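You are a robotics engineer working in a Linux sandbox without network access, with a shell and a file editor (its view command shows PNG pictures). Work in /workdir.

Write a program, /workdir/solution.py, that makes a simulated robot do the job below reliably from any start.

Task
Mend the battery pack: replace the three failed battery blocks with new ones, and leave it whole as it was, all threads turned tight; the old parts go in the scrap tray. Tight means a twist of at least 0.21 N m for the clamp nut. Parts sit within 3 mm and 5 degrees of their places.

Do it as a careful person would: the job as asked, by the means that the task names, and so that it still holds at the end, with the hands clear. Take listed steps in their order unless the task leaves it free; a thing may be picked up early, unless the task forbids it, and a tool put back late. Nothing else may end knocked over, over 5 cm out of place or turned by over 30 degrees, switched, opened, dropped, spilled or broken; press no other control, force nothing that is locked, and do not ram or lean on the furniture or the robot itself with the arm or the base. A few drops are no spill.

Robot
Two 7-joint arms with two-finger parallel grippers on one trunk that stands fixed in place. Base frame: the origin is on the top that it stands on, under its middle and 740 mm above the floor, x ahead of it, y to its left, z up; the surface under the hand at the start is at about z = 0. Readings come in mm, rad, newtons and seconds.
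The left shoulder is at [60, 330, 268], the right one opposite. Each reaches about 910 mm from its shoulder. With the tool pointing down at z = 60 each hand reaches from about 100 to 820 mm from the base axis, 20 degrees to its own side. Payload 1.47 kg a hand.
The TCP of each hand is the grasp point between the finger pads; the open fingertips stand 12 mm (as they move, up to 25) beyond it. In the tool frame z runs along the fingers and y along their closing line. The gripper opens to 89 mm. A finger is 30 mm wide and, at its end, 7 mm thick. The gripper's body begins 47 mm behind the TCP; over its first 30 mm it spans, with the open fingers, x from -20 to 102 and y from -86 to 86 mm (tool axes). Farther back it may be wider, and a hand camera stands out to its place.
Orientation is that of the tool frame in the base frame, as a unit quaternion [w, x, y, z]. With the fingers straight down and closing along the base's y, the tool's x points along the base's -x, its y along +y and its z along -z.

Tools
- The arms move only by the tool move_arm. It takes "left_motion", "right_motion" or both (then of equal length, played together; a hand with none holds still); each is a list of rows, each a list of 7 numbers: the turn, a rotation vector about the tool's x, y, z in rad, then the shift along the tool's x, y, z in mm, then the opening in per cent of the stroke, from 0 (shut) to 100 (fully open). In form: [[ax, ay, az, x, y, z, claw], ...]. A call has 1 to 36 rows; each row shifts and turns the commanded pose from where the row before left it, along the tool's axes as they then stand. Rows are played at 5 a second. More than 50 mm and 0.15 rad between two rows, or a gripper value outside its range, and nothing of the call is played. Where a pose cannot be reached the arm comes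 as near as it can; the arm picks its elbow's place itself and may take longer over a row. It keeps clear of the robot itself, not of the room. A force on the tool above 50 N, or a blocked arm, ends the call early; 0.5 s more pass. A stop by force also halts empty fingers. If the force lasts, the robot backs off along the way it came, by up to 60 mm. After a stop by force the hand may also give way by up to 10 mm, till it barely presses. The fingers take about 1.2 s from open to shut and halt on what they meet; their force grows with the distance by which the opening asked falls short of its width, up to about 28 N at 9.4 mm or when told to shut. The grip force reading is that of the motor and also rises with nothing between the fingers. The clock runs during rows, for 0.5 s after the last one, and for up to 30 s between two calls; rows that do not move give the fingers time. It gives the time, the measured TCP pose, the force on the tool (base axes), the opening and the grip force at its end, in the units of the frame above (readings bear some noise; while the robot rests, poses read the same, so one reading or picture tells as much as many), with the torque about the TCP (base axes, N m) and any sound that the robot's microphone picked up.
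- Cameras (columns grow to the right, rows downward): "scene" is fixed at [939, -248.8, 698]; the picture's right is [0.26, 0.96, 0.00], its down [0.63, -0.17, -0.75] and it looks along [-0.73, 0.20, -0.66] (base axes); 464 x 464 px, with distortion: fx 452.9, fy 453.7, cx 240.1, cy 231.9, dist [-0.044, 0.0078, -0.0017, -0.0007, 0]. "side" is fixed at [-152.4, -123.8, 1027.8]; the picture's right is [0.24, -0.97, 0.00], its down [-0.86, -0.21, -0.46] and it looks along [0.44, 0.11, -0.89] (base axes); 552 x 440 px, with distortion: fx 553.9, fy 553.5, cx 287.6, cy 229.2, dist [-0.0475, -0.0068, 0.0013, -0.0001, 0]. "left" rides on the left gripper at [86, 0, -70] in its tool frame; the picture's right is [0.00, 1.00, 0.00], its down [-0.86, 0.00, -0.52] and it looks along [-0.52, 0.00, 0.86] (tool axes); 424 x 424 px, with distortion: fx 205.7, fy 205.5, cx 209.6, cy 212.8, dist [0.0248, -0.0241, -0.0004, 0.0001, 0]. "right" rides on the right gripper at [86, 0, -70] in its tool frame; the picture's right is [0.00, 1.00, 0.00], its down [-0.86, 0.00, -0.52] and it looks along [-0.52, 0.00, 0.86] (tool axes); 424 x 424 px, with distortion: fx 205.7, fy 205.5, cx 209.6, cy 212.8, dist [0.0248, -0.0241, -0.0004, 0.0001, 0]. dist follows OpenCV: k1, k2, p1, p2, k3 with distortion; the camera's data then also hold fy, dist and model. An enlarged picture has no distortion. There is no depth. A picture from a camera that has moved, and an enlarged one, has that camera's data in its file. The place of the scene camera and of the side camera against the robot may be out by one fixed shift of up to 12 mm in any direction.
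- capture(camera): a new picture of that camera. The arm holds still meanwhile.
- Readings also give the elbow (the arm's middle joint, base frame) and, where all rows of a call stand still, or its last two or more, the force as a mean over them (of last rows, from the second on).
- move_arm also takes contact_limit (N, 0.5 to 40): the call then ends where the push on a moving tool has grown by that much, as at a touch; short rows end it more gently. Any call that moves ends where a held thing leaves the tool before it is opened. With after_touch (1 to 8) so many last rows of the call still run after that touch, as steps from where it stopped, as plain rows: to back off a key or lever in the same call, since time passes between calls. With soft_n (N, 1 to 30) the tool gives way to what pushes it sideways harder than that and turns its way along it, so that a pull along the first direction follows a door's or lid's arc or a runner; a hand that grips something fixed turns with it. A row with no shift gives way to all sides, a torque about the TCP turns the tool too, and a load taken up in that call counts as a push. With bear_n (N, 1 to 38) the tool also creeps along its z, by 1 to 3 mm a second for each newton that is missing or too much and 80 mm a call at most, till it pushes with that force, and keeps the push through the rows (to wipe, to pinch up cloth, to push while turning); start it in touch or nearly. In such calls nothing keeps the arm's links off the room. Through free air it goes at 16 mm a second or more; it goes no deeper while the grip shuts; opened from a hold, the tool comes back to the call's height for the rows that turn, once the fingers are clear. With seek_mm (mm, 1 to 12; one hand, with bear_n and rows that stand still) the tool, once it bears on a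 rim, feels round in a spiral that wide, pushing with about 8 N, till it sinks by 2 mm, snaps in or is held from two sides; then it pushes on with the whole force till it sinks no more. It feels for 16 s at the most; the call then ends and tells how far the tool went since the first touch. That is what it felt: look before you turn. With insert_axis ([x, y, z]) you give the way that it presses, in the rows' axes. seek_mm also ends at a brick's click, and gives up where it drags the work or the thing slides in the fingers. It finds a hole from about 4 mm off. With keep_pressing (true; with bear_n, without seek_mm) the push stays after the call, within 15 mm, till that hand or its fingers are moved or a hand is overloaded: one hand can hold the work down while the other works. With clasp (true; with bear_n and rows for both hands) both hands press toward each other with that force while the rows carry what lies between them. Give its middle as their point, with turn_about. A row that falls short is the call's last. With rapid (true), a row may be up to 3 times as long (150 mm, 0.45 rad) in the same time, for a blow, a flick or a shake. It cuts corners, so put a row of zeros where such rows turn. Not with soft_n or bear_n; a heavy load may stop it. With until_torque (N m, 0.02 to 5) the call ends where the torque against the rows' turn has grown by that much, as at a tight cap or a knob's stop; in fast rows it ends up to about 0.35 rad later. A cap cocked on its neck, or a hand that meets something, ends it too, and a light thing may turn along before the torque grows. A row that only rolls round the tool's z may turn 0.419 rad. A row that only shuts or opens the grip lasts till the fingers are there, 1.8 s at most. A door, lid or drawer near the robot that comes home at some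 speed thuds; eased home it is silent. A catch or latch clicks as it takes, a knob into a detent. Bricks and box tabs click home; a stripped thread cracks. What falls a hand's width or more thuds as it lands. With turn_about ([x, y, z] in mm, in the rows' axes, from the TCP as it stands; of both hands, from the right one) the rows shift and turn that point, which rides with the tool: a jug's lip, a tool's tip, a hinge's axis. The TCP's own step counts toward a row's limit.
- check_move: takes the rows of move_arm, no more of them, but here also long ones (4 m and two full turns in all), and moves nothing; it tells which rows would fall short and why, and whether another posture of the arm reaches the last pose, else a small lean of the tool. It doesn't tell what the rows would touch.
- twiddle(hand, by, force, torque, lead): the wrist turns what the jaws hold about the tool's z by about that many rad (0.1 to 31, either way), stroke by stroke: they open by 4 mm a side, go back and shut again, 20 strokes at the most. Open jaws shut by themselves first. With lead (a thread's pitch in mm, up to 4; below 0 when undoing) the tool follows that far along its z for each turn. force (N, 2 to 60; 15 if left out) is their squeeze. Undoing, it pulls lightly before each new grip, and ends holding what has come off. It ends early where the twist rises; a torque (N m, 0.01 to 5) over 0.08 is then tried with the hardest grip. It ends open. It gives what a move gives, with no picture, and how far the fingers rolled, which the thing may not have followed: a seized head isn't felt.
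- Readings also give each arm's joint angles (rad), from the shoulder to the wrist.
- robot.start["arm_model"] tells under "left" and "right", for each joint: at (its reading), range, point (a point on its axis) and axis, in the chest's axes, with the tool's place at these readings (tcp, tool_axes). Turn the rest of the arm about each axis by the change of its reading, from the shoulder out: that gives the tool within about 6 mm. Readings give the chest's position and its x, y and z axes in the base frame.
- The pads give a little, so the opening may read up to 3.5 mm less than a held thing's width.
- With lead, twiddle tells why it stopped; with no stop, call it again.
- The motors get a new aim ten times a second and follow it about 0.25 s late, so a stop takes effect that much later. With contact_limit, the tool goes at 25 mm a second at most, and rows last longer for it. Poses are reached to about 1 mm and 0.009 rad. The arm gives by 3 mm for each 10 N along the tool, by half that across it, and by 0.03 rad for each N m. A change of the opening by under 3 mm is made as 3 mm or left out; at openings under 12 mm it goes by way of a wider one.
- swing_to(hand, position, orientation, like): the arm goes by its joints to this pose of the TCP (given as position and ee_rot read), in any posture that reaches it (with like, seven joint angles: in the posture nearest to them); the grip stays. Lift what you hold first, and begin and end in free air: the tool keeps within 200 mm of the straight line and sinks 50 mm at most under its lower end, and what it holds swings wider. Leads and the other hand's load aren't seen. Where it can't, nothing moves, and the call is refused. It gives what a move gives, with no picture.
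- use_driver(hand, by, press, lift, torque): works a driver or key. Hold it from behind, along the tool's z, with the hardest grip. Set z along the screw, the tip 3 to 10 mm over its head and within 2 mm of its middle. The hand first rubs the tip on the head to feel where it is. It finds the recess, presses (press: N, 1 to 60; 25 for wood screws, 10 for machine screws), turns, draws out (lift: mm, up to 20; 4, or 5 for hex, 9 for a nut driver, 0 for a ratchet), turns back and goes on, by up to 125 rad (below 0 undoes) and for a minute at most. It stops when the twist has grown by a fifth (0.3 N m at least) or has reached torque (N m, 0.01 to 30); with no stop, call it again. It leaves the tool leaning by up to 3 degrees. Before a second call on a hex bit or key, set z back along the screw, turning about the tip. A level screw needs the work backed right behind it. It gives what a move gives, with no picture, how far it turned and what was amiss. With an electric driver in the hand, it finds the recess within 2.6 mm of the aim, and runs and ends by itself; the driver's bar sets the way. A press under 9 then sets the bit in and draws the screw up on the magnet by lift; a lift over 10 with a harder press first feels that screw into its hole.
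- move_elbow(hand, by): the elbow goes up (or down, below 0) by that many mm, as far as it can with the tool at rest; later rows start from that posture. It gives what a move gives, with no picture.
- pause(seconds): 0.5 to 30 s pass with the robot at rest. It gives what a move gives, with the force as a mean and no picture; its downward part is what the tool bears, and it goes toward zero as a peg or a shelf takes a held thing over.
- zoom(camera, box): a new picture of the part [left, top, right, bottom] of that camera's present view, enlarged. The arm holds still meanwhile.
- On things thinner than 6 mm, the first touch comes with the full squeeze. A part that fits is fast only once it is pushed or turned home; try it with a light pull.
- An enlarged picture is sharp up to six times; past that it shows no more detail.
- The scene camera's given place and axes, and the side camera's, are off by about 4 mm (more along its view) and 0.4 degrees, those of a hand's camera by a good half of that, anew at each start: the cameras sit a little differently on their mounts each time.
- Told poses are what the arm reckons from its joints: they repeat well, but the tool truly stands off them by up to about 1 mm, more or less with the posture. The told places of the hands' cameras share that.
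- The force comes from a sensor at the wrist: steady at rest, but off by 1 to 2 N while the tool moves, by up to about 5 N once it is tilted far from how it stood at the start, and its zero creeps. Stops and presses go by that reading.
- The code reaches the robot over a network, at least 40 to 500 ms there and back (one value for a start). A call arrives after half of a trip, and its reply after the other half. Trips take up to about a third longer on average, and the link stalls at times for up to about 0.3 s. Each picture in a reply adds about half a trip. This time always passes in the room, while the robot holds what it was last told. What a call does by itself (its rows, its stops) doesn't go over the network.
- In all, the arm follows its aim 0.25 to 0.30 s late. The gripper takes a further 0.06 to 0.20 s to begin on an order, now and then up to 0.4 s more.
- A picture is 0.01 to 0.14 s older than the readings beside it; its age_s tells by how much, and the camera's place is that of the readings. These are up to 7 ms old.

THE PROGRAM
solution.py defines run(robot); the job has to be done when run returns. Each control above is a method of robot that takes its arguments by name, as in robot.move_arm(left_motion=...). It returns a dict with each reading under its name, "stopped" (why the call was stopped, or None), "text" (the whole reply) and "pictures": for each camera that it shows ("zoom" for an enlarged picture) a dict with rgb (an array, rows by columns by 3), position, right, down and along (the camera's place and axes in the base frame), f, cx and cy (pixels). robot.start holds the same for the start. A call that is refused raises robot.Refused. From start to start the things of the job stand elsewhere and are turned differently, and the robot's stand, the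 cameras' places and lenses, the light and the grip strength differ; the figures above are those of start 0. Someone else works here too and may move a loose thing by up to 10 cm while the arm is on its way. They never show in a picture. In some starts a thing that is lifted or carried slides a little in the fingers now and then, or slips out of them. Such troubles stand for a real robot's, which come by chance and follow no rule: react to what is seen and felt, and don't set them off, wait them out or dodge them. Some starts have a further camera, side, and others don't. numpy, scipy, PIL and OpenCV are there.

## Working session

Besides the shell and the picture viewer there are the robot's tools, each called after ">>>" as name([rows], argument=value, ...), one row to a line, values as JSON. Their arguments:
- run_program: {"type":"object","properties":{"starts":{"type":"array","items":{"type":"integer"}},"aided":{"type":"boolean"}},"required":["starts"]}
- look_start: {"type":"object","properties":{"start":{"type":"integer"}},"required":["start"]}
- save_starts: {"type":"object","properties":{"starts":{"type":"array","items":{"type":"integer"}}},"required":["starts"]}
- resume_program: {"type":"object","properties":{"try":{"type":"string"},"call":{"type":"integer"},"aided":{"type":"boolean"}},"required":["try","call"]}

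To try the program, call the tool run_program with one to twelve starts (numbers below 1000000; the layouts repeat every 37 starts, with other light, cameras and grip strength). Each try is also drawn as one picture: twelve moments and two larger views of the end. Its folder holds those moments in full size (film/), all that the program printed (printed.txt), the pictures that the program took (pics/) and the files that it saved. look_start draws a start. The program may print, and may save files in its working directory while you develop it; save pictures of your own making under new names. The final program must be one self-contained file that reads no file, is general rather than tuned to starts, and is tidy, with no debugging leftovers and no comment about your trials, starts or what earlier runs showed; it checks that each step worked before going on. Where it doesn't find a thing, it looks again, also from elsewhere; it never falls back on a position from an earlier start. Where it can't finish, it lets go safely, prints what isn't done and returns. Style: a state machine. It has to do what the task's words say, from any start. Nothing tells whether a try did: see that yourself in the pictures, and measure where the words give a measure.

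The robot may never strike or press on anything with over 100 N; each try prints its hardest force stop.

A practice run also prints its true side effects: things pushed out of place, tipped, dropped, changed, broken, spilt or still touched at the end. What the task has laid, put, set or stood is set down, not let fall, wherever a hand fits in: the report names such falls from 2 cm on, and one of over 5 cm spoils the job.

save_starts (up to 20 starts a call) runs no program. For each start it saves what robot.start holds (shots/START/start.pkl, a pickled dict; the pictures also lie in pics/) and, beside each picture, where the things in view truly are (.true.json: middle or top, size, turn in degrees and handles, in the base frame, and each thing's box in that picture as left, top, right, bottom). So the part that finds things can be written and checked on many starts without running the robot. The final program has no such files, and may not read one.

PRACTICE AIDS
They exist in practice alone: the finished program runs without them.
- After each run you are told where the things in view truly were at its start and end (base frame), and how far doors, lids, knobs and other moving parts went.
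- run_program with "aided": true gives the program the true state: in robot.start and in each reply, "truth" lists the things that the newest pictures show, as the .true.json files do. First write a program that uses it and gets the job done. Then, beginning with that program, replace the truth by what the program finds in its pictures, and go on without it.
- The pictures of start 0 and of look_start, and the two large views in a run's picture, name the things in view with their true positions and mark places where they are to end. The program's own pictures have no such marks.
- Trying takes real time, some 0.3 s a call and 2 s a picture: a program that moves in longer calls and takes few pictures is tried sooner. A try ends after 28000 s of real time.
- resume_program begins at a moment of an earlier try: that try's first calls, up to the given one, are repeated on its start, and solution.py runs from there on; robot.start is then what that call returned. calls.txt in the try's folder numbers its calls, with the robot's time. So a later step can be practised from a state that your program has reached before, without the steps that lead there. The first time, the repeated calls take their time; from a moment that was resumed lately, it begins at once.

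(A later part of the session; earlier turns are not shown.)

```bash
cd /workdir; cat src/d_arm.py src/e_bench.py
```

```text
# ---------------------------------------------------------------- moving

SLIDE = 14.0    # how far a part may have slid down in the fingers


class Trouble(Exception):
    """A step did not go as it should."""


class Slip(Trouble):
    """A part fell out of the fingers."""


class Arm:
    """One arm with its gripper and camera. It keeps track of the commanded pose, since rows are relative to it."""

    STROKE = 88.8       # mm of opening at 100 per cent
    WRIST = 145.0       # degrees that the last joint is turned either way when screwing

    def __init__(self, robot, side):
        self.robot, self.side = robot, side
        self.sign = 1 if side == 'left' else -1
        self.readings = dict(robot.start)
        self.shoulder = np.array(robot.start['arm_model'][side]['point'][0][:2])
        self.lens = View(robot.start['pictures'][side])
        self.camera_on_tool = inv(self.pose) @ self.lens.told
        self.mount = np.eye(4)          # correction of the camera's told place
        self.pack = None                # the pack's pose as this arm reckons it
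        self.parked = False
        self.aim, self.landings = self.pose, 0
        self.opening = self.width
        self.grip = None                # the grip that it has on a part, or is about to take
        self.load, self.held = None, None   # the part in the fingers and its pose in the tool frame

    def read(self, name):
        return self.readings[f'{self.side}_{name}']

    @property
    def pose(self):
        w, x, y, z = self.read('ee_rot')
        T = np.eye(4)
        T[:3, :3] = Rotation.from_quat([x, y, z, w]).as_matrix()
        T[:3, 3] = self.read('position')
        return T

    @property
    def width(self):
        return float(self.read('width'))

    @property
    def wrist(self):
        return np.degrees(self.read('joint angles')[6])

    def polar(self, T):
        offset = T[:2, 3] - self.shoulder
        return np.linalg.norm(offset), np.degrees(np.arctan2(offset[1], offset[0]))

    def winding(self, T):
        """How far the wrist is turned from its lower stop with the tool at T; it cannot pass 0 or 360."""
        return (self.sign * (heading(T) - self.polar(T)[1]) + 5) % 360 - 5

    def upright(self, x, y, z, winding):
        """The tool pointing down at a place, with the wrist wound so far."""
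        return pose(x, y, z, self.polar(pose(x, y))[1] + self.sign * winding) @ DOWN

    def takes(self, T):
        """Whether a pose of the tool lies within the arm's range and the wrist's."""
        return within_lean(T) and 20 < self.winding(T) < 335 and 130 < self.polar(T)[0] < 720

    def hull(self):
        """Points on the hand and on what it holds, also where that may have slid to, in the tool frame."""
        points = gripper_points(round(max(self.width, self.opening)))
        if self.load is None:
            return points
        load = apply(self.held, self.load.model.skin[:200, :3])
        return np.r_[points, load, load + (0, 0, SLIDE - 4)]

    # -- paths

    def line(self, target, step=40.0, start=None):
        """Poses in a straight line to a target that is turned but little."""
        start = self.aim if start is None else start
        whole = untwist(inv(start) @ target)
        count = int(max(np.linalg.norm(whole[:3]) / step, np.linalg.norm(whole[3:]) / 8) + 0.999)
        return [start @ twist(whole * k / count) for k in range(1, count + 1)]

    def sweep(self, start, end, turning):
        """Poses from start to end that keep off the shoulder and the wrist's stops.

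        The hand turns during the stretch of the way given as turning.
        """
        share = np.linspace(0, 1, 401)[:, None]
        points = start[:3, 3] + share * (end[:3, 3] - start[:3, 3])
        offsets = points[:, :2] - self.shoulder
        radius = np.linalg.norm(offsets, axis=1, keepdims=True)
        least = np.minimum(radius[0] + share * (radius[-1] - radius[0]), 260)
        points[:, :2] = self.shoulder + offsets * np.maximum(least / radius, 1)
        w0, w1 = self.wrist + 180 + wrap(self.winding(start) - self.wrist - 180), self.winding(end)
        lean0, lean1 = (untwist(inv(pose(yaw=heading(T)) @ DOWN) @ T)[3:] for T in (start, end))
        turn = ramp(share, *turning)
        bearing = np.degrees(np.unwrap(np.arctan2(offsets[:, 1], offsets[:, 0])))[:, None]
        path = np.c_[points, bearing + self.sign * (w0 + turn * (w1 - w0)), lean0 + turn * (lean1 - lean0)]
        steps = np.diff(path, axis=0)
        effort = np.maximum(np.linalg.norm(steps[:, :3], axis=1) / 42, np.linalg.norm(steps[:, 3:], axis=1) / 8)
        effort = np.r_[0, np.cumsum(effort + 1e-9)]
        marks = np.linspace(0, effort[-1], int(effort[-1]) + 2)[1:]
        return [pose(*p[:4]) @ DOWN @ twist([0, 0, 0, *p[4:]])
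                for p in np.transpose([np.interp(marks, effort, column) for column in path.T])]

    def progress(self, poses):
        """The pose on a path that is nearest to the measured one: there a stop leaves the commanded pose."""
        nearest = []
        for a, b in zip(poses, poses[1:]):
            row, done = untwist(inv(a) @ b), untwist(inv(a) @ self.pose)
            part = row * np.clip(row @ done / (row @ row + 1e-9), -1, 1)
            nearest.append((np.linalg.norm(done - part), a @ twist(part)))
        return min(nearest, key=lambda pair: pair[0])[1]

    def rows(self, poses, start=None):
        claw = min(100.0, 100 * self.opening / self.STROKE)
        steps = [untwist(inv(a) @ b) for a, b in zip([self.aim if start is None else start] + poses, poses)]
        return [[round(float(v), 6) for v in (*np.radians(s[3:]), *s[:3], claw)] for s in steps]

    def reaches(self, poses):
        """Whether the arm can follow these poses from where it is."""
        stride = len(poses) // 36 + 1
        rows = self.rows(poses[(len(poses) - 1) % stride::stride])
        return 'fall short' not in self.robot.check_move(**{self.side + '_motion': rows})['text']

    # -- motions

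    def play(self, poses, **options):
        """Moves through the poses. Tells whether a limit among the options ended the move early."""
        for first in range(0, len(poses), 36):
            chunk = poses[first:first + 36]
            reply = self.robot.move_arm(**{self.side + '_motion': self.rows(chunk)}, **options)
            self.readings, self.parked = reply, False
            short = 'out of reach' in reply['text'] or reply['stopped'] and not options
            if short:
                self.aim, self.landings = self.pose, 0
            else:
                self.aim = self.progress([self.aim] + chunk) if reply['stopped'] else chunk[-1]
            if self.load is not None and (self.width < 6 or 'left the tool' in reply['text']):
                part = self.unload('astray')
                part.lost, self.aim, self.landings = True, self.pose, 0
                raise Slip(f'the {part.name} slipped out of the fingers')
            if short:
                raise Trouble(f'the {self.side} arm did not get there')
            if reply['stopped']:
                return True
        return False

    def fly(self, poses):
        """Moves through free air, where the measured pose tells how well the commanded one is known."""
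        if poses:
            self.play(poses)
            self.landings += 1
            error = untwist(inv(self.aim) @ self.pose)
            self.aim = self.aim @ twist(error / (1 if abs(error).max() > 2.5 else min(self.landings, 6)))

    def feel(self, target, limit, step=8.0):
        """Moves in a line until the push grows by limit N; tells whether it did."""
        return self.play(self.line(target, step), contact_limit=limit)

    def bear(self, poses, force):
        """Moves through the poses while it pushes along the tool with a force."""
        self.play(poses, bear_n=force)
        self.aim, self.landings = self.pose, 0

    def unload(self, place):
        part, self.load = self.load, None
        part.place, part.pose = place, self.pose @ self.held
        return part

    def heard(self, sound):
        return any(sound in line for line in self.readings['text'].splitlines() if 'heard' in line)

    def set_fingers(self, opening):
        self.opening = opening
        self.play([self.aim])

    def room(self, way):
        """Degrees that the wrist can still turn clockwise (way 1) or back (way -1), as seen from above."""
        return self.WRIST + self.sign * way * self.wrist

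    def spin(self, start, axis, angle, lead=0.0, step=23.5, **options):
        """Turns clockwise from a pose about an upright axis, sinking by lead a turn.

        Gives the angle turned, and whether a limit ended the turn.
        """
        wrist, pivot = self.wrist, pose(*axis)
        poses = [pivot @ pose(z=-lead * a / 360, yaw=-a) @ inv(pivot) @ start
                 for a in np.linspace(0, angle, int(abs(angle) / step) + 2)]
        stopped = self.play(self.line(start, 5) + poses[1:], **options)
        rough = self.sign * (wrist - self.wrist)
        return rough + wrap(heading(start) - heading(self.pose) - rough), stopped

    # -- pictures

    def look(self, focus=None):
        """A picture from the hand's camera, enlarged round the points of focus if there are any."""
        height, width = self.lens.open.shape
        side = width
        if focus is not None:
            pixels = self.lens.project(focus, self.pose @ self.camera_on_tool @ self.mount)[0]
            low, high = pixels.min(0).clip(0, width), pixels.max(0).clip(0, width)
            side = int(max((high - low).max() * 1.1 + 24, width / 5.5))
        if side < 0.85 * width:
            left, top = (int(v) for v in ((low + high - side) / 2).clip(0, (width - side, height - side)))
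            picture = self.robot.zoom(camera=self.side, box=[left, top, left + side, top + side])['pictures']['zoom']
        else:
            picture = self.robot.capture(camera=self.side)['pictures'][self.side]
        cover = gripper_solids(self.width)
        if self.load is not None:
            load = apply(self.held, self.load.model.corners * (1.03, 1.15, 1))
            cover.append(np.r_[load, load + (0, 0, SLIDE - 4)])
        return View(picture, self.mount, [apply(self.pose, solid) for solid in cover])


# ---------------------------------------------------------------- the bench

SAFE_HEIGHT = 80.0      # above whatever may stand on the table unseen


class Part:
    """A thing on the bench. Its place is 'pack', 'table', 'tray', 'hand' or, if it lies any other way, 'astray'."""

    def __init__(self, name, model, home=None):
        self.name, self.model = name, model
        self.place, self.pose = None, None
        self.lost = True        # it has to be looked for
        self.home = home        # where it belongs, in the pack's frame
        self.arm = None         # the arm that takes it off the pack
        self.spot = None        # room on the table that is kept for it
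        self.fast = True        # turned tight
        self.failures = []      # grips that did not work


def gap(points, things):
    """How far each point is from the nearest of some things, given as (model, pose); below 0 inside."""
    gaps = np.full(points.shape[:-1], 150.0)
    for model, T in things:
        local = apply(inv(T), points)
        apart = outside(abs(local - model.centre) - model.half)
        near = apart < np.minimum(gaps, 20)
        apart[near] = model.gap(local[near])
        gaps = np.minimum(gaps, apart)
    return gaps


def clearance(tool, points, things):
    """The least gap that points on the tool have on its way in to a pose."""
    return gap(np.array([apply(backed(tool, way), points) for way in (0, 12, 30, 60, 110)]), things).min()


def best_opening(tool, width, things):
    """The opening that leaves the fingers most room round a part that is among the things, as (room, opening)."""
    openings = [round(width + extra, 1) for extra in (3.4, 6, 11, 20)]
    return max(((min(clearance(tool, gripper_points(opening), things), 9), opening) for opening in openings),
               key=lambda choice: choice[0])


def alike(a, b, distance, angle):
    between = untwist(inv(a) @ b)
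    return np.linalg.norm(between[:3]) < distance and np.linalg.norm(between[3:]) < angle


class Bench:
    """What stands on the table, for keeping clear of it and for finding room and grips."""

    CELL = 5.0

    def __init__(self, parts, arms):
        self.parts = parts
        self.fixtures = [(COLUMN, pose(*at)) for at in ((0, 0), *(arm.shoulder for arm in arms))]
        self.floor = grid((350, 0), (350, 650), self.CELL, 0)
        self.bare = np.zeros(self.floor.shape[:2])      # distance to anything that is not table top
        self.top = np.array([[0, -650], [700, 650]])    # limits of the table top

    def chart(self, views, pack):
        """Maps the table top, and the leaflet that leans behind the pack."""
        maps = mosaic(views, ('table', 'white'), self.floor)[0]
        table = cv2.blur(maps['table'], (3, 3)) > 0.5
        self.bare = self.CELL * distance_transform_edt(np.pad(table, 1))[1:-1, 1:-1]
        inner = self.floor[self.bare > 20, :2]
        self.top = np.array([inner.min(0) - 15, inner.max(0) + 15])
        paper = self.floor[cv2.morphologyEx(np.uint8(maps['white'] > 0.5), cv2.MORPH_OPEN, np.ones((3, 7))) > 0]
        paper = paper[(paper[:, 0] > pack[0, 3] + 75) & (abs(paper[:, 1] - pack[1, 3]) < 400)]
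        feet = []
        for yaw in range(-30, 31) if len(paper) else ():
            x, y, _ = apply(pose(yaw=-yaw), paper).T
            foot = y[x < x.min() + 10]
            feet.append((len(foot), pose(yaw=yaw) @ pose(x.min(), (foot.min() + foot.max()) / 2, pitch=22)))
        if feet:
            self.fixtures[3:] = [(LEAFLET, max(feet, key=lambda foot: foot[0])[1] @ pose(LEAFLET.half[0], 0, -80))]

    def things(self, *skip):
        """The model and pose of all that is known, but for the parts and places to skip."""
        return self.fixtures + [(part.model, part.pose) for part in self.parts
                                if not part.lost and part not in skip and part.place not in (*skip, 'hand')]

    def grasps(self, part, T, arms, rank):
        """Ways to take a part that lies at T, the best first, as (arm, grip, opening); rank prices an arm and grip."""
        things = self.things(part) + [(part.model, T)]

        def priced(grips):
            for (number, grip), arm in product(enumerate(grips), arms):
                tool = T @ grip.pose
                if tool[2, 2] < -0.5 and arm.takes(tool):
                    failed = sum(alike(grip.pose, other.pose, 12, 25) for other in part.failures)
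                    cost = (rank(arm, grip) + grip.cost + 60 * failed + abs(arm.polar(tool)[0] - 420) / 30
                            + 15 * (1 + tool[2, 2]) + abs(arm.winding(tool) - arm.winding(arm.aim)) / 60)
                    yield cost, (grip.cost, number, arm.side), arm, grip, None

        queue = [(45, (), None, None, None), *priced(part.model.usual_grips)]
        heapify(queue)
        while queue:
            cost, key, arm, grip, opening = heappop(queue)
            if arm is None:
                for entry in priced(part.model.other_grips):
                    heappush(queue, (entry[0] + cost, *entry[1:]))
            elif opening is not None:
                yield arm, grip, opening
            else:
                tool = T @ grip.pose
                points = apply(tool, gripper_points(round(grip.width + 3.4, 1)))
                if points[:, 2].min() > 1.5 and gap(points, things).min() > -0.8:
                    room, opening = best_opening(tool, grip.width, things)
                    low = apply(tool, gripper_points(opening))[:, 2].min()
                    if room > -0.8 and low > 1.5:
                        heappush(queue, (cost + 60 / (room + 1.2) + 10 / low, key, arm, grip, opening))

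    def free_spots(self, arm, part, rest, grip, tray=None):
        """Poses in which an arm can lay a part on the bare table or in the tray, as (cost, pose), the best first."""
        things = self.things(part)
        kept = [(other.model, other.spot) for other in self.parts if other is not part and other.spot is not None]
        frame, floor, bare, others = np.eye(4), self.floor, self.bare, things + kept
        if tray:
            frame, floor = raised(tray.pose, TRAY_FLOOR), grid((0, 0), TRAY.half[:2], self.CELL, 0)
            bare, others = (TRAY.half - 4 - abs(floor))[..., :2].min(-1), self.things(part, tray)
        places = apply(frame, floor)
        room = np.float32(np.min([bare, *(gap(places + (0, 0, z), others) for z in (8, 45))], 0))
        x, y = np.moveaxis(places[..., :2] - arm.shoulder, -1, 0)
        radius, half = np.hypot(x, y), abs(apply(rest, part.model.corners)).max(0)[:2]
        offsets, spots = grid((0, 0), (half.max() + 10,) * 2, self.CELL, 0), {}
        leaning = 1 + (rest @ grip)[2, 2]
        for yaw in range(0, 360, 90 if tray else 15):
            margin = cv2.erode(room, np.uint8((abs(offsets @ pose(yaw=yaw)[:3, :3])[..., :2] <= half + 1).all(-1)))
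            winding = arm.sign * (heading(frame @ pose(yaw=yaw) @ rest @ grip) - np.degrees(np.arctan2(y, x))) % 360
            cost = (np.linalg.norm(places - part.pose[:3, 3], axis=-1) / 20 + abs(radius - 410) * (0.05 + leaning)
                    + abs(winding - arm.winding(part.pose @ grip)) / 30
                    - (np.linalg.norm(floor, axis=-1) / 2 if tray else np.minimum(margin, 50)))
            usable = (margin > 12) & (radius > (160 if tray else 235)) & (radius < 600) & (abs(winding - 180) < 140)
            for i, j in sorted(np.argwhere(usable), key=lambda at: -cost[at[0], at[1]]):
                spots[yaw, i // 12, j // 12] = cost[i, j], *floor[i, j], yaw
        hand = gripper_points(round(part.model.width + 11))
        hull = np.r_[hand, apply(inv(grip), part.model.skin[:200, :3])]
        for cost, *spot in sorted(spots.values()):
            T = frame @ pose(*spot) @ rest
            if clearance(T @ grip, hull, others) > 10 and (not tray or clearance(T @ grip, hand, things) > 1):
                yield cost, T

    def hover(self, arm, T):
        """The nearest pose back from T at which the hand can move sideways."""
        ways, hull = np.arange(0, 200, 6.0), arm.hull()
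        points = np.array([apply(backed(T, way), hull) for way in ways])
        gaps = gap(points, self.things()).min(1)
        blocked = (gaps < min(12, gaps[-1] - 1)) | (points[..., 2].min(1) < SAFE_HEIGHT)
        return backed(T, ways[blocked].max(initial=-6) + 6)

    def route(self, arm, target):
        """Poses to a target in free air: up as far as needed, across, and down."""
        hull, things, ends = arm.hull(), self.things(), (arm.aim, target)
        margin = min(8, *(gap(apply(T, hull), things).min() - 1 for T in ends))
        lowest = max(max(T[2, 3], SAFE_HEIGHT + T[2, 3] - apply(T, hull)[:, 2].min()) for T in ends)
        for height, turning in product(np.arange(lowest, lowest + 330, 20), ((0, 1), (0, 0.4), (0.6, 1))):
            start, end = (raised(T, height - T[2, 3]) for T in ends)
            way = arm.sweep(start, end, turning)
            points = np.array([apply(T, hull) for T in way])
            if points[..., 2].min() > SAFE_HEIGHT - 8 and gap(points, things).min() > margin:
                return arm.line(start) + way + arm.line(target, start=end)
        raise Trouble(f'there is no way for the {arm.side} arm')
```

```bash
cd /workdir; cat src/f_hands.py
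```

```text
# ---------------------------------------------------------------- handling

# How far each freedom of a pose may be off before a fit: x, y, z, roll, pitch, yaw.
STANDING, END_SEEN, LYING = (5, 5, 0.01, 0.01, 0.01, 4), (0.1, 5, 0.7, 0.01, 0.01, 2), (3, 3, 3, 3, 3, 3)
# Shifts along and across a part, and turns, that are tried in turn when it does not go in.
NUDGES = ((0, 0, 0), (1.4, 0, 0), (-1.4, 0, 0), (0, 1.4, 0), (0, -1.4, 0), (0, 0, 0.5), (0, 0, -0.5),
          (2.8, 0, 0), (-2.8, 0, 0))
GOOD_FIT = 0.45


class Hands:
    """The skills that the steps of the job are made of. One arm works at a time; the other is parked."""

    def __init__(self, robot, parts):
        self.arms = [Arm(robot, side) for side in ('left', 'right')]
        self.bench = Bench(parts, self.arms)

    # -- getting about

    def travel(self, target):
        self.arm.fly(self.bench.route(self.arm, target))

    def approach(self, T):
        self.travel(self.bench.hover(self.arm, T))

    def rise(self):
        self.arm.fly(self.arm.line(self.bench.hover(self.arm, self.arm.aim), 12))

    def park(self, arm):
        if not arm.parked:
            self.arm = arm
            self.travel(arm.upright(330, arm.sign * 500, 380, np.clip(arm.winding(arm.aim), 60, 300)))
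            arm.parked = True

    def use(self, arm):
        self.park(self.arms[arm is self.arms[0]])
        self.arm = arm

    def nearest(self, T):
        return min(self.arms, key=lambda arm: arm.polar(T)[0])

    def can_go(self, T):
        """Whether the working arm gets to a pose, coming from above."""
        above = self.bench.hover(self.arm, T)
        try:
            return self.arm.reaches(self.bench.route(self.arm, above) + self.arm.line(T, 20, above))
        except Trouble:
            return False

    def first_reachable(self, choices):
        """The first of some (arm, tool pose, opening, choice) that can be reached; that arm is then the working one."""
        missed = []
        for arm, tool, opening, choice in choices:
            if len(missed) > 24:
                break
            if not any(other is arm and alike(T, tool, 70, 14) for other, T in missed):
                self.use(arm)
                arm.opening = opening
                if self.can_go(tool):
                    return choice
                missed.append((arm, tool))
        return None

    def advance(self, target, slack, overshoot=0.0):
        """Goes in to a pose from above, feeling its way; tells whether it came within slack mm of it."""
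        arm, way = self.arm, (backed(target, 1) - target)[:3, 3]
        above = backed(target, (arm.aim - target)[:3, 3] @ way)
        if not alike(arm.aim, above, 0.15, 0.1):
            arm.fly(arm.line(above))
        for limit in (4, 9):
            arm.feel(backed(target, -overshoot), limit)
            if (arm.pose - target)[:3, 3] @ way < slack:
                return True
        return False

    # -- looking

    def look(self, focus, *skip):
        return self.arm.look(focus).expect(self.bench.things(*skip), self.bench.top)

    def orbit(self, centre, height, aside, focus, turn):
        """Views from all round a place, as far as the arm gets there."""
        arm, views = self.arm, []
        windings = np.array([30, 120, 210, 300]) + turn % 30
        for winding in windings[::-1 if arm.winding(arm.aim) > 180 else 1]:
            x, y = apply(arm.upright(*centre, 0, winding), (aside, 0, 0))[:2]
            offset = np.array([max(x, 210), y]) - arm.shoulder
            x, y = arm.shoulder + offset * np.clip(np.linalg.norm(offset), 270, 600) / np.linalg.norm(offset)
            tool = self.bench.hover(arm, arm.upright(x, y, height, winding))
            if self.can_go(tool):
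                self.travel(tool)
                views.append(self.look(focus))
        return views

    def sight(self, part, spread=STANDING):
        """Looks at a part where it is thought to be and refines its pose; tells whether it is there."""
        model, views = part.model, [self.look(apply(part.pose, part.model.corners * 1.1), part)]
        nearby = refine(views, model, np.array([part.pose] * 4), ((4, 600, 8, 8), (2, 2000, 8, 2)), True)[0]
        for T in (part.pose, nearby) if part.place != 'astray' else ():
            T, _, quality = fit(views, model, T, spread)
            if quality > GOOD_FIT:
                part.pose = levelled(T, part.pose[2, 3])
                return True
        here, there = (weigh(views, model.skin, T[None])[0][0] for T in (part.pose, nearby))
        part.lost = likeness(views, model, part.pose)[0] < 0.5 or here < 0.75 * there
        return not part.lost

    # -- taking

    def close_in(self, part):
        """Brings the open fingers round a part, looking on the way; tells whether it stayed where it was."""
        grip, length = self.arm.grip, part.model.half[0]
        long = length > 100 and part.place != 'astray' and grip.cost == 0
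        self.approach(part.pose @ grip.pose @ pose(x=length - 90 if long else 0))   # with the near end in view
        if not self.sight(part):
            return False
        if long:
            self.approach(part.pose @ grip.pose)
        for way in (0,) if part.place == 'pack' or part.model.half[2] > 25 else (32, 0):
            if not self.advance(backed(part.pose @ grip.pose, way), 2.5):
                part.lost = part.place != 'pack'
                part.failures.append(grip)
                raise Trouble(f'the fingers do not get round the {part.name}')
            if part.place != 'pack' and not self.sight(part, END_SEEN if long else STANDING):
                self.rise()
                return False
        return True

    def reach_for(self, part, arms, rank):
        """Brings open fingers round a part. Where no grip fits, it is drawn into the open instead."""
        ways = self.bench.grasps(part, part.pose, arms, rank)
        grip = self.first_reachable((arm, part.pose @ grip.pose, opening, grip) for arm, grip, opening in ways)
        if grip is None:
            self.drag(part)
            return False
        self.arm.grip = grip
        return self.close_in(part)

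    def squeeze(self, part):
        arm = self.arm
        arm.set_fingers(0)
        if abs(arm.width - arm.grip.width) > (4 if arm.grip.cost == 0 else 7):
            part.lost = part.place != 'pack'
            part.failures.append(arm.grip)
            raise Trouble(f'the fingers did not close on the {part.name}')

    def take_up(self, part):
        """Counts the part between the fingers as held. They centre it and square it up."""
        arm = self.arm
        off = untwist(inv(arm.pose) @ part.pose @ arm.grip.pose)
        arm.load, arm.held, part.place = part, twist(off * (1, 0, 1, 0, 1, 0)) @ inv(arm.grip.pose), 'hand'

    def pick(self, part, arms, rank):
        """Takes a part up; tells whether it has it. One that lies astray may be caught, so it is lifted gently."""
        if not self.reach_for(part, arms, rank):
            return False
        arm, astray = self.arm, part.place == 'astray'
        self.squeeze(part)
        self.take_up(part)
        before = arm.aim
        if astray and arm.feel(self.bench.hover(arm, before), 18):
            arm.feel(before, 10)
            self.let_go('astray')
            part.lost = True
            part.failures.append(arm.grip)
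            raise Trouble(f'the {part.name} is caught')
        self.rise()
        part.failures = []
        return True

    def drag(self, part):
        """Draws a part toward open room, with shut fingertips pressed on it."""
        if part.place == 'pack':
            raise Trouble(f'no hand gets to the {part.name}')
        things, skin, hand = self.bench.things(part), part.model.skin[:400], gripper_points(0)
        points, middle = apply(part.pose, skin[:, :3]), apply(part.pose, part.model.centre)
        tops = points[skin[:, 3:6] @ part.pose[2, :3] > 0.7 * np.linalg.norm(skin[:, 3:6], axis=1)]
        tops = tops[np.argsort(np.linalg.norm((tops - middle)[:, :2], axis=1) - tops[:, 2])[:60:4]]
        ways = ring(0, 0, 0, 50)
        rooms = gap(points + np.multiply.outer((0.1, 0.3, 0.6, 1), ways)[:, :, None], things).min(-1)
        worth = np.minimum(rooms, 30).sum(0) + 20 * np.minimum(rooms.min(0), 0) - np.hypot(*(middle + ways - (350, 0, 0)).T[:2]) / 20

        def choices():
            for way, top, yaw, arm in product(ways[np.argsort(-worth)[:3]], tops, range(0, 360, 30), self.arms):
                tool = pose(*top, yaw) @ pose(z=fingertip(0)) @ DOWN
                end = pose(*way) @ tool
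                if all(arm.takes(T) and clearance(T, hand, things) > 1.5 for T in (tool, end)):
                    yield arm, tool, 0, (tool, end)

        choice = self.first_reachable(choices())
        if choice is None:
            raise Trouble(f'no hand gets to the {part.name}')
        arm, (tool, end) = self.arm, choice
        self.approach(tool)
        part.lost = True
        if self.advance(tool, 6, overshoot=6):
            arm.bear(arm.line(raised(end, arm.aim[2, 3] - tool[2, 3]), 4), 7)
        self.rise()

    # -- placing

    def let_go(self, place, height=None):
        """Opens the fingers as far as there is room. With a height, the part is taken to stand level there."""
        arm = self.arm
        part = arm.unload(place)
        tool = arm.aim
        if height is not None:
            part.pose = levelled(part.pose, height)
            tool = part.pose @ inv(arm.held)
        opening = best_opening(tool, arm.grip.width, self.bench.things())[1]
        sunk = 1.5 - apply(arm.aim, gripper_points(opening))[:, 2].min()
        arm.play(arm.line(raised(arm.aim, max(sunk, 0))))
        arm.set_fingers(opening)

    def bring_over(self, spots):
        """Carries the load over the first of the spots that the arm gets to, and gives that spot."""
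        arm = self.arm
        spot = self.first_reachable((arm, spot @ inv(arm.held), 0, spot) for spot in spots)
        if spot is None:
            raise Trouble(f'there is no room for the {arm.load.name}')
        self.approach(spot @ inv(arm.held))
        return spot

    def set_down(self, spot, place):
        """Lays the load on a spot that the hand is over. If it does not stand there as meant, it counts as lost."""
        arm, part = self.arm, self.arm.load
        if not self.advance(spot @ inv(arm.held), SLIDE, overshoot=6):
            self.bench.bare[np.linalg.norm(self.bench.floor - spot[:3, 3], axis=-1) < 40] = 0
            for other in self.bench.parts:
                near = other.place in ('table', 'tray', 'astray') and np.linalg.norm((other.pose - spot)[:2, 3]) < 250
                other.lost |= near
            raise Trouble(f'the {part.name} met something on its way down')
        self.let_go(*((place, spot[2, 3]) if arm.grip.cost == 0 else ('astray',)))
        self.rise()
        part.lost = part.place == 'astray' or not self.sight(part)

    def insert(self, goal, holds):
        """Brings the load down into its seat, trying round it until it goes in and holds."""
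        for nudge in NUDGES:
            tool = goal @ pose(*nudge[:2], 0, nudge[2]) @ inv(self.arm.held)
            self.approach(tool)
            if self.advance(tool, SLIDE, overshoot=5) and holds():
                return
            self.rise()
        raise Trouble(f'the {self.arm.load.name} does not go into its place')

    def snaps(self):
        """Presses the load down, harder and harder; tells whether it snapped home."""
        for force in (24, 30, 36):
            self.arm.bear([self.arm.aim] * 6, force)
            if self.arm.heard('snap'):
                return True
        return False

    def probe(self, T):
        """How far above a pose the shut fingertips meet something."""
        tool = T @ pose(z=fingertip(0)) @ DOWN
        self.arm.set_fingers(0)
        self.approach(tool)
        self.advance(tool, 2, overshoot=4)
        height = (self.arm.pose - tool)[2, 3]
        self.rise()
        return height

    # -- threads

    def stroke(self, nut, way, **options):
        """Takes a fresh grip on a nut and turns it clockwise (way 1) or back (way -1) as far as the wrist goes."""
        arm, axis = self.arm, nut.pose[:2, 3]
        if arm.opening < NUT.width:
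            arm.set_fingers(NUT.width + 9)
        start = pose(*axis, nut.pose[2, 3] + NUT.height, heading(arm.aim)) @ DOWN
        arm.spin(start, axis, -way * max(arm.room(-way), 0))
        self.squeeze(nut)
        turned, stopped = arm.spin(arm.aim, axis, way * arm.room(way), THREAD, **options)
        nut.pose = raised(nut.pose, -turned * THREAD / 360)
        return turned, stopped

    def on_thread(self):
        """Tries the nut in the fingers with a light pull; if it comes off, it stays lifted."""
        arm, before = self.arm, self.arm.aim
        if not arm.feel(raised(before, 6), 5, 1.5):
            return False
        arm.play([before])
        return True
```

```bash
cd /workdir; cat src/g_job.py; cat build.py; ls dev
```

```text
# ---------------------------------------------------------------- the job

class State(Enum):
    SURVEY = auto()
    CALIBRATE = auto()
    READ_BLOCKS = auto()
    MAKE_ROOM = auto()
    UNDO_NUT = auto()
    LIFT_BAR = auto()
    SCRAP_BLOCK = auto()
    FIT_BLOCK = auto()
    FIT_BAR = auto()
    START_NUT = auto()
    TIGHTEN_NUT = auto()
    PUT_ASIDE = auto()
    SEARCH = auto()
    CLEAR_AWAY = auto()
    RECOVER = auto()
    FINISH = auto()


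class Job(Hands):
    """The state machine. Each state is a method of the same name; what comes next follows from where the parts are."""

    STATES, SETBACKS = 200, 25      # at the most
    TORQUE = 0.3
    VIEWPOINTS = ((240, 200, 36), (430, 330, 200), (400, 150, 120), (300, 480, 290))   # x, y to the own side, winding

    def __init__(self, robot):
        self.pack, self.tray = Part('pack', PACK, np.eye(4)), Part('scrap tray', TRAY)
        self.nuts = [Part('clamp nut', NUT, pose(0, y, NUT_SEAT)) for y in (-STUD, STUD)]
        self.clamp = Part('clamp bar', CLAMP_BAR, CLAMP_SEAT)
        self.bus_bars = [Part('red bus bar', RED_BAR, RED_SEAT), Part('black bus bar', BLACK_BAR, BLACK_SEAT)]
        self.blocks = [Part('block', NEW_BLOCK, pose(0, y, FLOOR)) for y in SLOTS]
        self.spares = [Part('new block', NEW_BLOCK) for _ in range(3)]
        self.failed, self.setbacks = [], 0
        self.parts = [self.pack, self.tray, *self.blocks, *self.spares, self.clamp, *self.bus_bars, *self.nuts]
        super().__init__(robot, self.parts)

    def steps(self):
        """The steps of the job that are still to come, in their order, each with what it works on."""
        if any(part.pose is None for part in self.parts):
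            yield State.SURVEY, None
        yield from ((State.CALIBRATE, arm) for arm in self.arms if arm.pack is None)
        if not self.failed:
            yield State.READ_BLOCKS, None
        if any(nut.arm is None for nut in self.nuts):
            yield State.MAKE_ROOM, None
        spares = [block for block in self.spares if block.place != 'pack']
        if spares:
            yield from ((State.UNDO_NUT, nut) for nut in self.nuts if nut.place == 'pack')
            yield from ((State.LIFT_BAR, bar) for bar in (self.clamp, *self.bus_bars) if bar.place == 'pack')
        yield from ((State.SCRAP_BLOCK, block) for block in self.failed if block.place != 'tray')
        yield from ((State.FIT_BLOCK, block) for block in spares)
        yield from ((State.FIT_BAR, bar) for bar in (*self.bus_bars, self.clamp) if bar.place != 'pack')
        yield from ((State.START_NUT, nut) for nut in self.nuts if nut.place != 'pack')
        yield from ((State.TIGHTEN_NUT, nut) for nut in self.nuts[::-1] if not nut.fast)

    def next_state(self):
        """A full hand, a lost part and one that lies in the way come before the next step."""
        state, subject = next(self.steps(), (State.FINISH, None))
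        if self.arm.load is not None:
            return State.PUT_ASIDE, self.arm.load
        for part in self.parts:
            if part.lost and state not in (State.SURVEY, State.CALIBRATE):
                return State.SEARCH, part
        for part in self.parts:
            if part.place == 'astray' and part is not subject:
                return State.SCRAP_BLOCK if part in self.failed else State.CLEAR_AWAY, part
        return state, subject

    def run(self, refused):
        state, subject = self.next_state()
        for _ in range(self.STATES):
            if state is State.FINISH or self.setbacks > self.SETBACKS:
                break
            try:
                getattr(self, state.name.lower())(subject)
                state, subject = self.next_state()
            except (Trouble, refused) as trouble:
                print(f'{state.name}: {trouble}')
                self.setbacks += 1
                state, subject = State.RECOVER, trouble
        self.finish(refused)

    # -- looking

    def overview(self, x, y, winding):
        views = []
        for self.arm in self.arms:
            if self.arm.load is None:
                self.arm.opening = Arm.STROKE
                self.travel(self.arm.upright(x, self.arm.sign * y, 380, winding))
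                views.append(self.look(None))
        return views

    def find(self, views, parts, place, centre, half):
        """Places parts of one kind where the views show such a thing standing that is not yet known."""
        model, missing = parts[0].model, [part for part in parts if part.pose is None]
        hits = detect(views, model, centre, half, 2.5 if model.width else 4.0, len(parts) + 6) if missing else ()
        for score, T in hits:
            if missing and score > 0.6 and gap(raised(T, 2)[None, :3, 3], self.bench.things())[0] > 0:
                part = missing.pop(0)
                part.place, part.pose, part.lost = place, T, False
        return not missing

    def survey(self, _):
        """Looks over the table with both hands, from more and more sides, until every part is found."""
        views = []
        for viewpoint in self.VIEWPOINTS:
            views += self.overview(*viewpoint)
            if self.pack.pose is None and self.find(views, [self.pack], 'pack', (350, 0), (220, 330)):
                self.seat_pack(self.pack.pose)
                self.bench.chart(views, self.pack.pose)
            if self.pack.pose is not None and all([self.find(views, [self.tray], 'tray', (340, 0), (320, 630)),
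                                                   self.find(views, self.spares, 'table', (340, 0), (320, 630))]):
                return
        raise Trouble('not everything is to be seen')

    def seat_pack(self, T):
        for part in self.parts:
            if part.home is not None:
                part.place, part.pose, part.lost = 'pack', T @ part.home, False

    def calibrate(self, arm):
        """Finds the pack and the camera's mount together, from the bus bars' signs seen with the wrist all round."""
        self.use(arm)
        arm.opening, arm.mount, views = Arm.STROKE, np.eye(4), []
        for along, height, winding in ((0, 290, 45), (-60, 210, 45), (0, 200, 130), (60, 210, 220), (0, 200, 310)):
            self.travel(arm.upright(*apply(self.pack.pose, (0, arm.sign * along, height)), winding))
            views.append(arm.look(apply(self.pack.pose, patch(0, 0, 84, 120, 220 if views else 360))))
        T = detect(views[:1], PACK, self.pack.pose[:2, 3], (24, 24), 3)[0][1]
        T, rough, _ = fit(views[:1], GAUGE, T, (5, 5, 0.01, 0.01, 0.01, 2), (6, 3, 1.5), (3, 3, 6, 0.3, 0.3, 0.3))
        for view in views:
            view.camera = view.told @ rough
        T, fine, quality = fit(views, GAUGE, T, (5, 5, 0.01, 0.15, 0.15, 2), (8, 5, 3, 1.5, 1), (3, 3, 3, 0.3, 0.3, 0.3))
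        if quality < 0.6:
            self.pack.pose, self.pack.lost = None, True
            raise Trouble(f'the pack is not seen well by the {arm.side} camera')
        arm.mount, arm.pack = rough @ fine, levelled(T, 0)
        self.seat_pack(arm.pack)

    def read_blocks(self, _):
        """Tells the failed blocks by their orange labels, which show between the bars."""
        arm, views = self.arm, []
        poses = np.array([block.pose for block in self.blocks])
        for winding in (310, 220, 130, 40):
            self.travel(arm.upright(*arm.pack[:2, 3], 260, winding))
            views.append(self.look(apply(arm.pack, PACK.corners)))
            orange, green = (np.divide(*weigh(views, model.skin[model.skin[:, 6] > 2], poses, False))
                             for model in (FAILED_BLOCK, NEW_BLOCK))
            if (orange > green).sum() == len(self.spares) and abs(orange - green).min() > 0.25:
                self.failed = [block for block, failed in zip(self.blocks, orange > green) if failed]
                for block, spare in zip(self.failed, self.spares):
                    block.name, block.model, spare.home = 'failed block', FAILED_BLOCK, block.home
                return
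        raise Trouble('the failed blocks cannot be told')

    def search(self, part):
        """Looks for a part round where it was, then over the whole table, and at last closely from all sides."""
        holder, before = part in (self.pack, self.tray), self.pack.pose
        if part.place == 'pack' and not holder:
            self.search(self.pack)
            part.lost = alike(before, self.pack.pose, 2, 1)
            if not part.lost:
                return
        aboard = [other for other in self.parts if other is part or holder and other.place == part.place]
        model = joined([(other.model, inv(part.pose) @ other.pose) for other in aboard]) if holder else part.model
        centre, turn = apply(part.pose, model.centre)[:2], 13 * self.setbacks
        for other in aboard:
            other.lost = True

        def seen_at(centre, half):
            if not views:
                return None
            places = np.vstack([grid(centre, half, 6, z).reshape(-1, 3) for z in range(6, 125, 10)])
            T = locate(views, model, places, holder)
            match, gain = likeness(views, model, T)
            return T if match > (0.4 if holder else 0.58) and gain > 0.15 else None

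        def look_round(centre, *viewpoint):
            self.use(self.arm if self.arm.load else self.nearest(pose(*centre)))
            self.arm.opening = 0 if self.arm.load else Arm.STROKE
            return self.orbit(centre, *viewpoint, turn)

        views = look_round(centre, 300, 0, None)
        T = seen_at(centre, (250, 250))
        for viewpoint in self.VIEWPOINTS:
            if T is None:
                views += self.overview(*viewpoint)
                T = seen_at((330, 0), (330, 600))
        if T is not None:
            centre = apply(T, model.centre)[:2]
            self.check_others(views, (model, T))
            views = look_round(centre, 210, 50, apply(T, model.centre + (model.corners - model.centre) * 1.4))
            T = seen_at(centre, (model.half.max() + 20,) * 2)
        if T is None:
            raise Trouble(f'the {part.name} is nowhere to be seen')
        if holder and abs(wrap(heading(T) - heading(part.pose))) > 90:
            T = T @ pose(yaw=180)
        fitted, _, quality = fit(views, model, T, STANDING if holder else LYING)
        T = fitted if quality > GOOD_FIT and tilt(T) < 45 else T
        if holder:
            self.shift(part, levelled(T, 0) @ inv(self.arm.pack if part is self.pack else part.pose))
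        else:
            self.settle(part, T)

    def check_others(self, views, found):
        """Counts loose parts as lost that the views do not show where they were."""
        for part in self.parts:
            if part.place in ('table', 'astray') and not part.lost:
                seen = weigh(views, part.model.skin, part.pose[None])[1][0] * 300 ** 2 > part.model.half[:2].prod()
                hidden = gap(apply(part.pose, part.model.corners), [found]).min() < 20
                part.lost = seen and not hidden and likeness(views, part.model, part.pose)[0] < 0.3

    def shift(self, holder, move):
        """Takes note that the pack or the tray has moved, with all that is in it."""
        corners = apply(holder.pose, holder.model.corners)
        move = move if abs(apply(move, corners) - corners).max() > 0.8 else np.eye(4)
        for part in self.parts:
            if part.place == holder.place:
                part.pose, part.lost = move @ part.pose, False
        for arm in self.arms if holder is self.pack else ():
            arm.pack = move @ arm.pack

    def settle(self, part, T):
        """Takes note of where a part was found."""
        body = apply(inv(self.tray.pose) @ T, part.model.skin[:, :3])
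        in_tray = (abs(body[:, :2]) < TRAY.half[:2]).all() and body[:, 2].min() < 12
        part.pose, part.lost = T, False
        seated = tilt(T) < 5 and alike(T, self.arm.pack @ part.home, 9 if part in self.nuts else 3, 360)
        if seated and (part.place == 'pack' or part in self.failed):
            part.place, part.pose = 'pack', levelled(T, T[2, 3] if part in self.nuts else part.home[2, 3])
        elif in_tray and part in self.failed:
            part.place = 'tray'
        elif tilt(T) < 8 and T[2, 3] < 3.5 and not in_tray and gap(T[None, :3, 3], [(PACK, self.pack.pose)])[0] > 0:
            part.place, part.pose = 'table', levelled(T, 0)
        else:
            part.place = 'astray'

    # -- taking apart

    def make_room(self, _):
        """Chooses an arm and a spot on the table for each part that has to come off, the long ones first."""
        for part in (self.clamp, *self.bus_bars, *self.nuts):
            arms = [self.nearest(part.pose)] if part.model is NUT else self.arms
            choices = [(*best, arm) for arm, grip in product(arms, part.model.usual_grips[:2])
                       if arm.takes(part.pose @ grip.pose) or part.model is NUT
                       for best in islice(self.bench.free_spots(arm, part, np.eye(4), grip.pose), 1)]
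            if not choices:
                raise Trouble(f'there is no room for the {part.name}')
            _, part.spot, part.arm = min(choices, key=lambda choice: choice[0])

    @staticmethod
    def righting(part):
        """Prices a grip by how near it brings a part to standing, and an arm by whether it knows the part's seat."""
        return lambda arm, grip: 120 * grip.rests[0][0] + 15 * (part.arm not in (None, arm))

    def undo_nut(self, nut):
        arm = nut.arm
        nut.fast = False
        if not self.reach_for(nut, [arm], lambda _, grip: 1000 * grip.cost):
            return
        nut.home = inv(arm.pack) @ levelled(nut.pose, NUT_SEAT)
        for _ in range(16):
            self.stroke(nut, -1)
            if nut.pose[2, 3] > NUT_START - THREAD and not self.on_thread():
                break
        else:
            raise Trouble('the clamp nut does not come off')
        arm.load, arm.held, nut.place = nut, inv(arm.grip.pose), 'hand'
        nut.pose = arm.pose @ arm.held
        self.rise()

    def lift_bar(self, bar):
        arm = bar.arm
        if self.reach_for(bar, [arm], lambda _, grip: 1000 * grip.cost):
            self.squeeze(bar)
            self.take_up(bar)
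            bar.home = inv(arm.pack) @ levelled(arm.pose @ arm.held, bar.home[2, 3])    # as this arm feels it
            arm.play(arm.line(raised(arm.aim, 16), 4))
            self.rise()

    def clear_away(self, part):
        self.pick(part, self.arms, self.righting(part))

    def put_aside(self, part):
        """Lays the load on the table, as near to standing as the grip allows, where it can be taken again."""
        arm = self.arm

        def promising(steps, spot):
            ways = self.bench.grasps(part, spot, [arm], self.righting(part))
            return steps % 1 or any(grip.cost == 0 or grip.rests[0][0] < steps for _, grip, _ in islice(ways, 1))

        def spots():
            for choosy, (steps, rest) in product((True, False), arm.grip.rests):
                free = (spot for _, spot in self.bench.free_spots(arm, part, rest, inv(arm.held)))
                yield from (spot for spot in islice(free, 40) if not choosy or promising(steps, spot))

        spot = self.bring_over(spots())
        part.spot = None
        self.set_down(spot, 'table')

    def scrap_block(self, block):
        arm = self.nearest(self.tray.pose)
        if not self.pick(block, self.arms, lambda other, _: 300 * (other is not arm)) or self.arm is not arm:
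            return
        for _ in range(3):
            before = self.tray.pose
            spot = self.bring_over(spot for _, rest in arm.grip.rests
                                   for _, spot in self.bench.free_spots(arm, block, rest, inv(arm.held), self.tray))
            if self.sight(self.tray):
                move, self.tray.pose = self.tray.pose @ inv(before), before
                self.shift(self.tray, move)
            else:
                self.search(self.tray)
            if alike(before, self.tray.pose, 6, 3):
                return self.set_down(spot, 'tray')
        raise Trouble('the scrap tray does not stay put')

    # -- putting together

    def fetch(self, part):
        """Takes a part up; tells whether it is held so that it can go into its seat."""
        def suits(arm, grip):
            seat = arm.pack @ part.home
            return grip.cost == 0 and (arm is part.arm if part.model is NUT else arm.takes(seat @ grip.pose))

        def rank(arm, grip):
            return self.righting(part)(arm, grip) + 40 * (not suits(arm, grip))

        return self.pick(part, self.arms, rank) and suits(self.arm, self.arm.grip)

    def fit_block(self, block):
        if self.fetch(block):
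            arm = self.arm
            goal = arm.pack @ block.home
            self.insert(goal, lambda: self.advance(goal @ inv(arm.held), SLIDE, overshoot=8))
            self.let_go('pack', FLOOR)
            self.rise()
            if not self.sight(block) or not alike(block.pose, goal, 2.2, 3):
                block.place = 'astray'
                raise Trouble('the new block does not stand right in the pack')

    def fit_bar(self, bar):
        if self.fetch(bar):
            seat = self.arm.pack @ bar.home
            self.insert(seat, (lambda: True) if bar is self.clamp else self.snaps)
            self.let_go('pack', seat[2, 3])
            self.rise()
            if bar is self.clamp and self.probe(raised(bar.pose @ self.arm.grip.pose @ DOWN, 24 - CLAMP_BAR.height)) > 3:
                bar.place, bar.lost = 'astray', True
                raise Trouble('the clamp bar does not lie flat')

    def start_nut(self, nut):
        """Sets a nut on its stud and runs it down, but not yet so far that it could tip the clamp bar."""
        def caught():
            nonlocal turned
            turned = arm.spin(raised(arm.aim, -0.5), (arm.pose @ arm.held)[:2, 3], arm.room(1), THREAD)[0]
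            return self.on_thread()

        if not self.fetch(nut):
            return
        arm, turned = self.arm, 0
        stud = (arm.pack @ nut.home)[:2, 3]
        goal = arm.upright(*stud, 0, 180 + arm.sign * Arm.WRIST) @ arm.held
        self.insert(pose(*stud, NUT_START, heading(goal)), caught)
        self.let_go('pack', NUT_START - THREAD * turned / 360)
        nut.pose = pose(*stud, nut.pose[2, 3])
        while nut.pose[2, 3] > NUT_SEAT + 1.6 * THREAD:
            if self.stroke(nut, 1, until_torque=self.TORQUE / 2)[1]:
                break
        arm.set_fingers(NUT.width + 12)
        self.rise()

    def tighten_nut(self, nut):
        """Turns a nut until, with a fresh grip, it bears the full twist and hardly moves."""
        if not self.reach_for(nut, [nut.arm], lambda _, grip: 1000 * grip.cost):
            return
        stopped, total = False, 0
        for _ in range(12):
            turned, stopped = self.stroke(nut, 1, until_torque=self.TORQUE, step=3 if stopped else 12)
            total += turned
            if stopped and turned < 20:
                break
        else:
            raise Trouble('the clamp nut does not get tight')
        self.arm.set_fingers(NUT.width + 12)
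        self.rise()
        nut.fast = True
        if total > 60:      # that may have eased the other one
            self.nuts[nut is self.nuts[0]].fast = False

    # -- setbacks and the end

    def recover(self, trouble):
        """Frees the working hand. Unless a part merely slipped out, the pack may have been pushed."""
        arm = self.arm
        arm.opening = arm.width + 3.5 if arm.load is None and arm.width > 6 and arm.opening == 0 else arm.opening
        arm.set_fingers(arm.opening)
        self.rise()
        if not isinstance(trouble, Slip) and arm.pack is not None and arm.polar(self.pack.pose)[0] < 700:
            self.pack.lost |= np.linalg.norm((arm.pose - arm.pack)[:2, 3]) < 260

    def finish(self, refused):
        for step in (lambda: self.arm.load and self.put_aside(self.arm.load), lambda: self.recover(None),
                     lambda: [self.park(arm) for arm in self.arms]):
            try:
                step()
            except (Trouble, refused) as trouble:
                print(f'FINISH: {trouble}')
        left = [f"{state.name.lower().replace('_', ' ')} ({getattr(part, 'name', 'all')})" for state, part in self.steps()]
        print('Not done: ' + ', '.join(left) if left else 'The pack is mended.')


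def run(robot):
    Job(robot).run(robot.Refused)
import sys,glob,argparse
ap=argparse.ArgumentParser(); ap.add_argument('--dev',action='store_true'); ap.add_argument('--resume'); ap.add_argument('--stop',default=''); ap.add_argument('--extra'); a=ap.parse_args()
s=''.join(open(f).read() for f in sorted(glob.glob('/workdir/src/*.py')))
if a.dev:
    call=int(a.resume.split('_')[-1][:-4]) if a.resume else 0
    s+=f"\nRESUME={('/workdir/'+a.resume) if a.resume else None!r}; CALL0={call}; STOP={a.stop.split(',') if a.stop else None!r}\n"+open('/workdir/dev/harness.py').read()
    if a.extra: s+='\n'+open(a.extra).read()
compile(s,'solution.py','exec'); open('/workdir/solution.py','w').write(s); print(len(s.splitlines()),'lines')
base.py
c1.py
c2.py
col.py
e1.py
e10.py
e11.py
e2.py
e3.py
e4.py
e5.py
e6.py
e7.py
e8.py
e9.py
fv.py
harness.py
loc.py
meas.py
rect.py
t1.py
t2.py
t3.py
t4.py
t5.py
t6.py
t7.py
truthscene.py
viz.py
x1.py
x2.py
x3.py
x4.py
```

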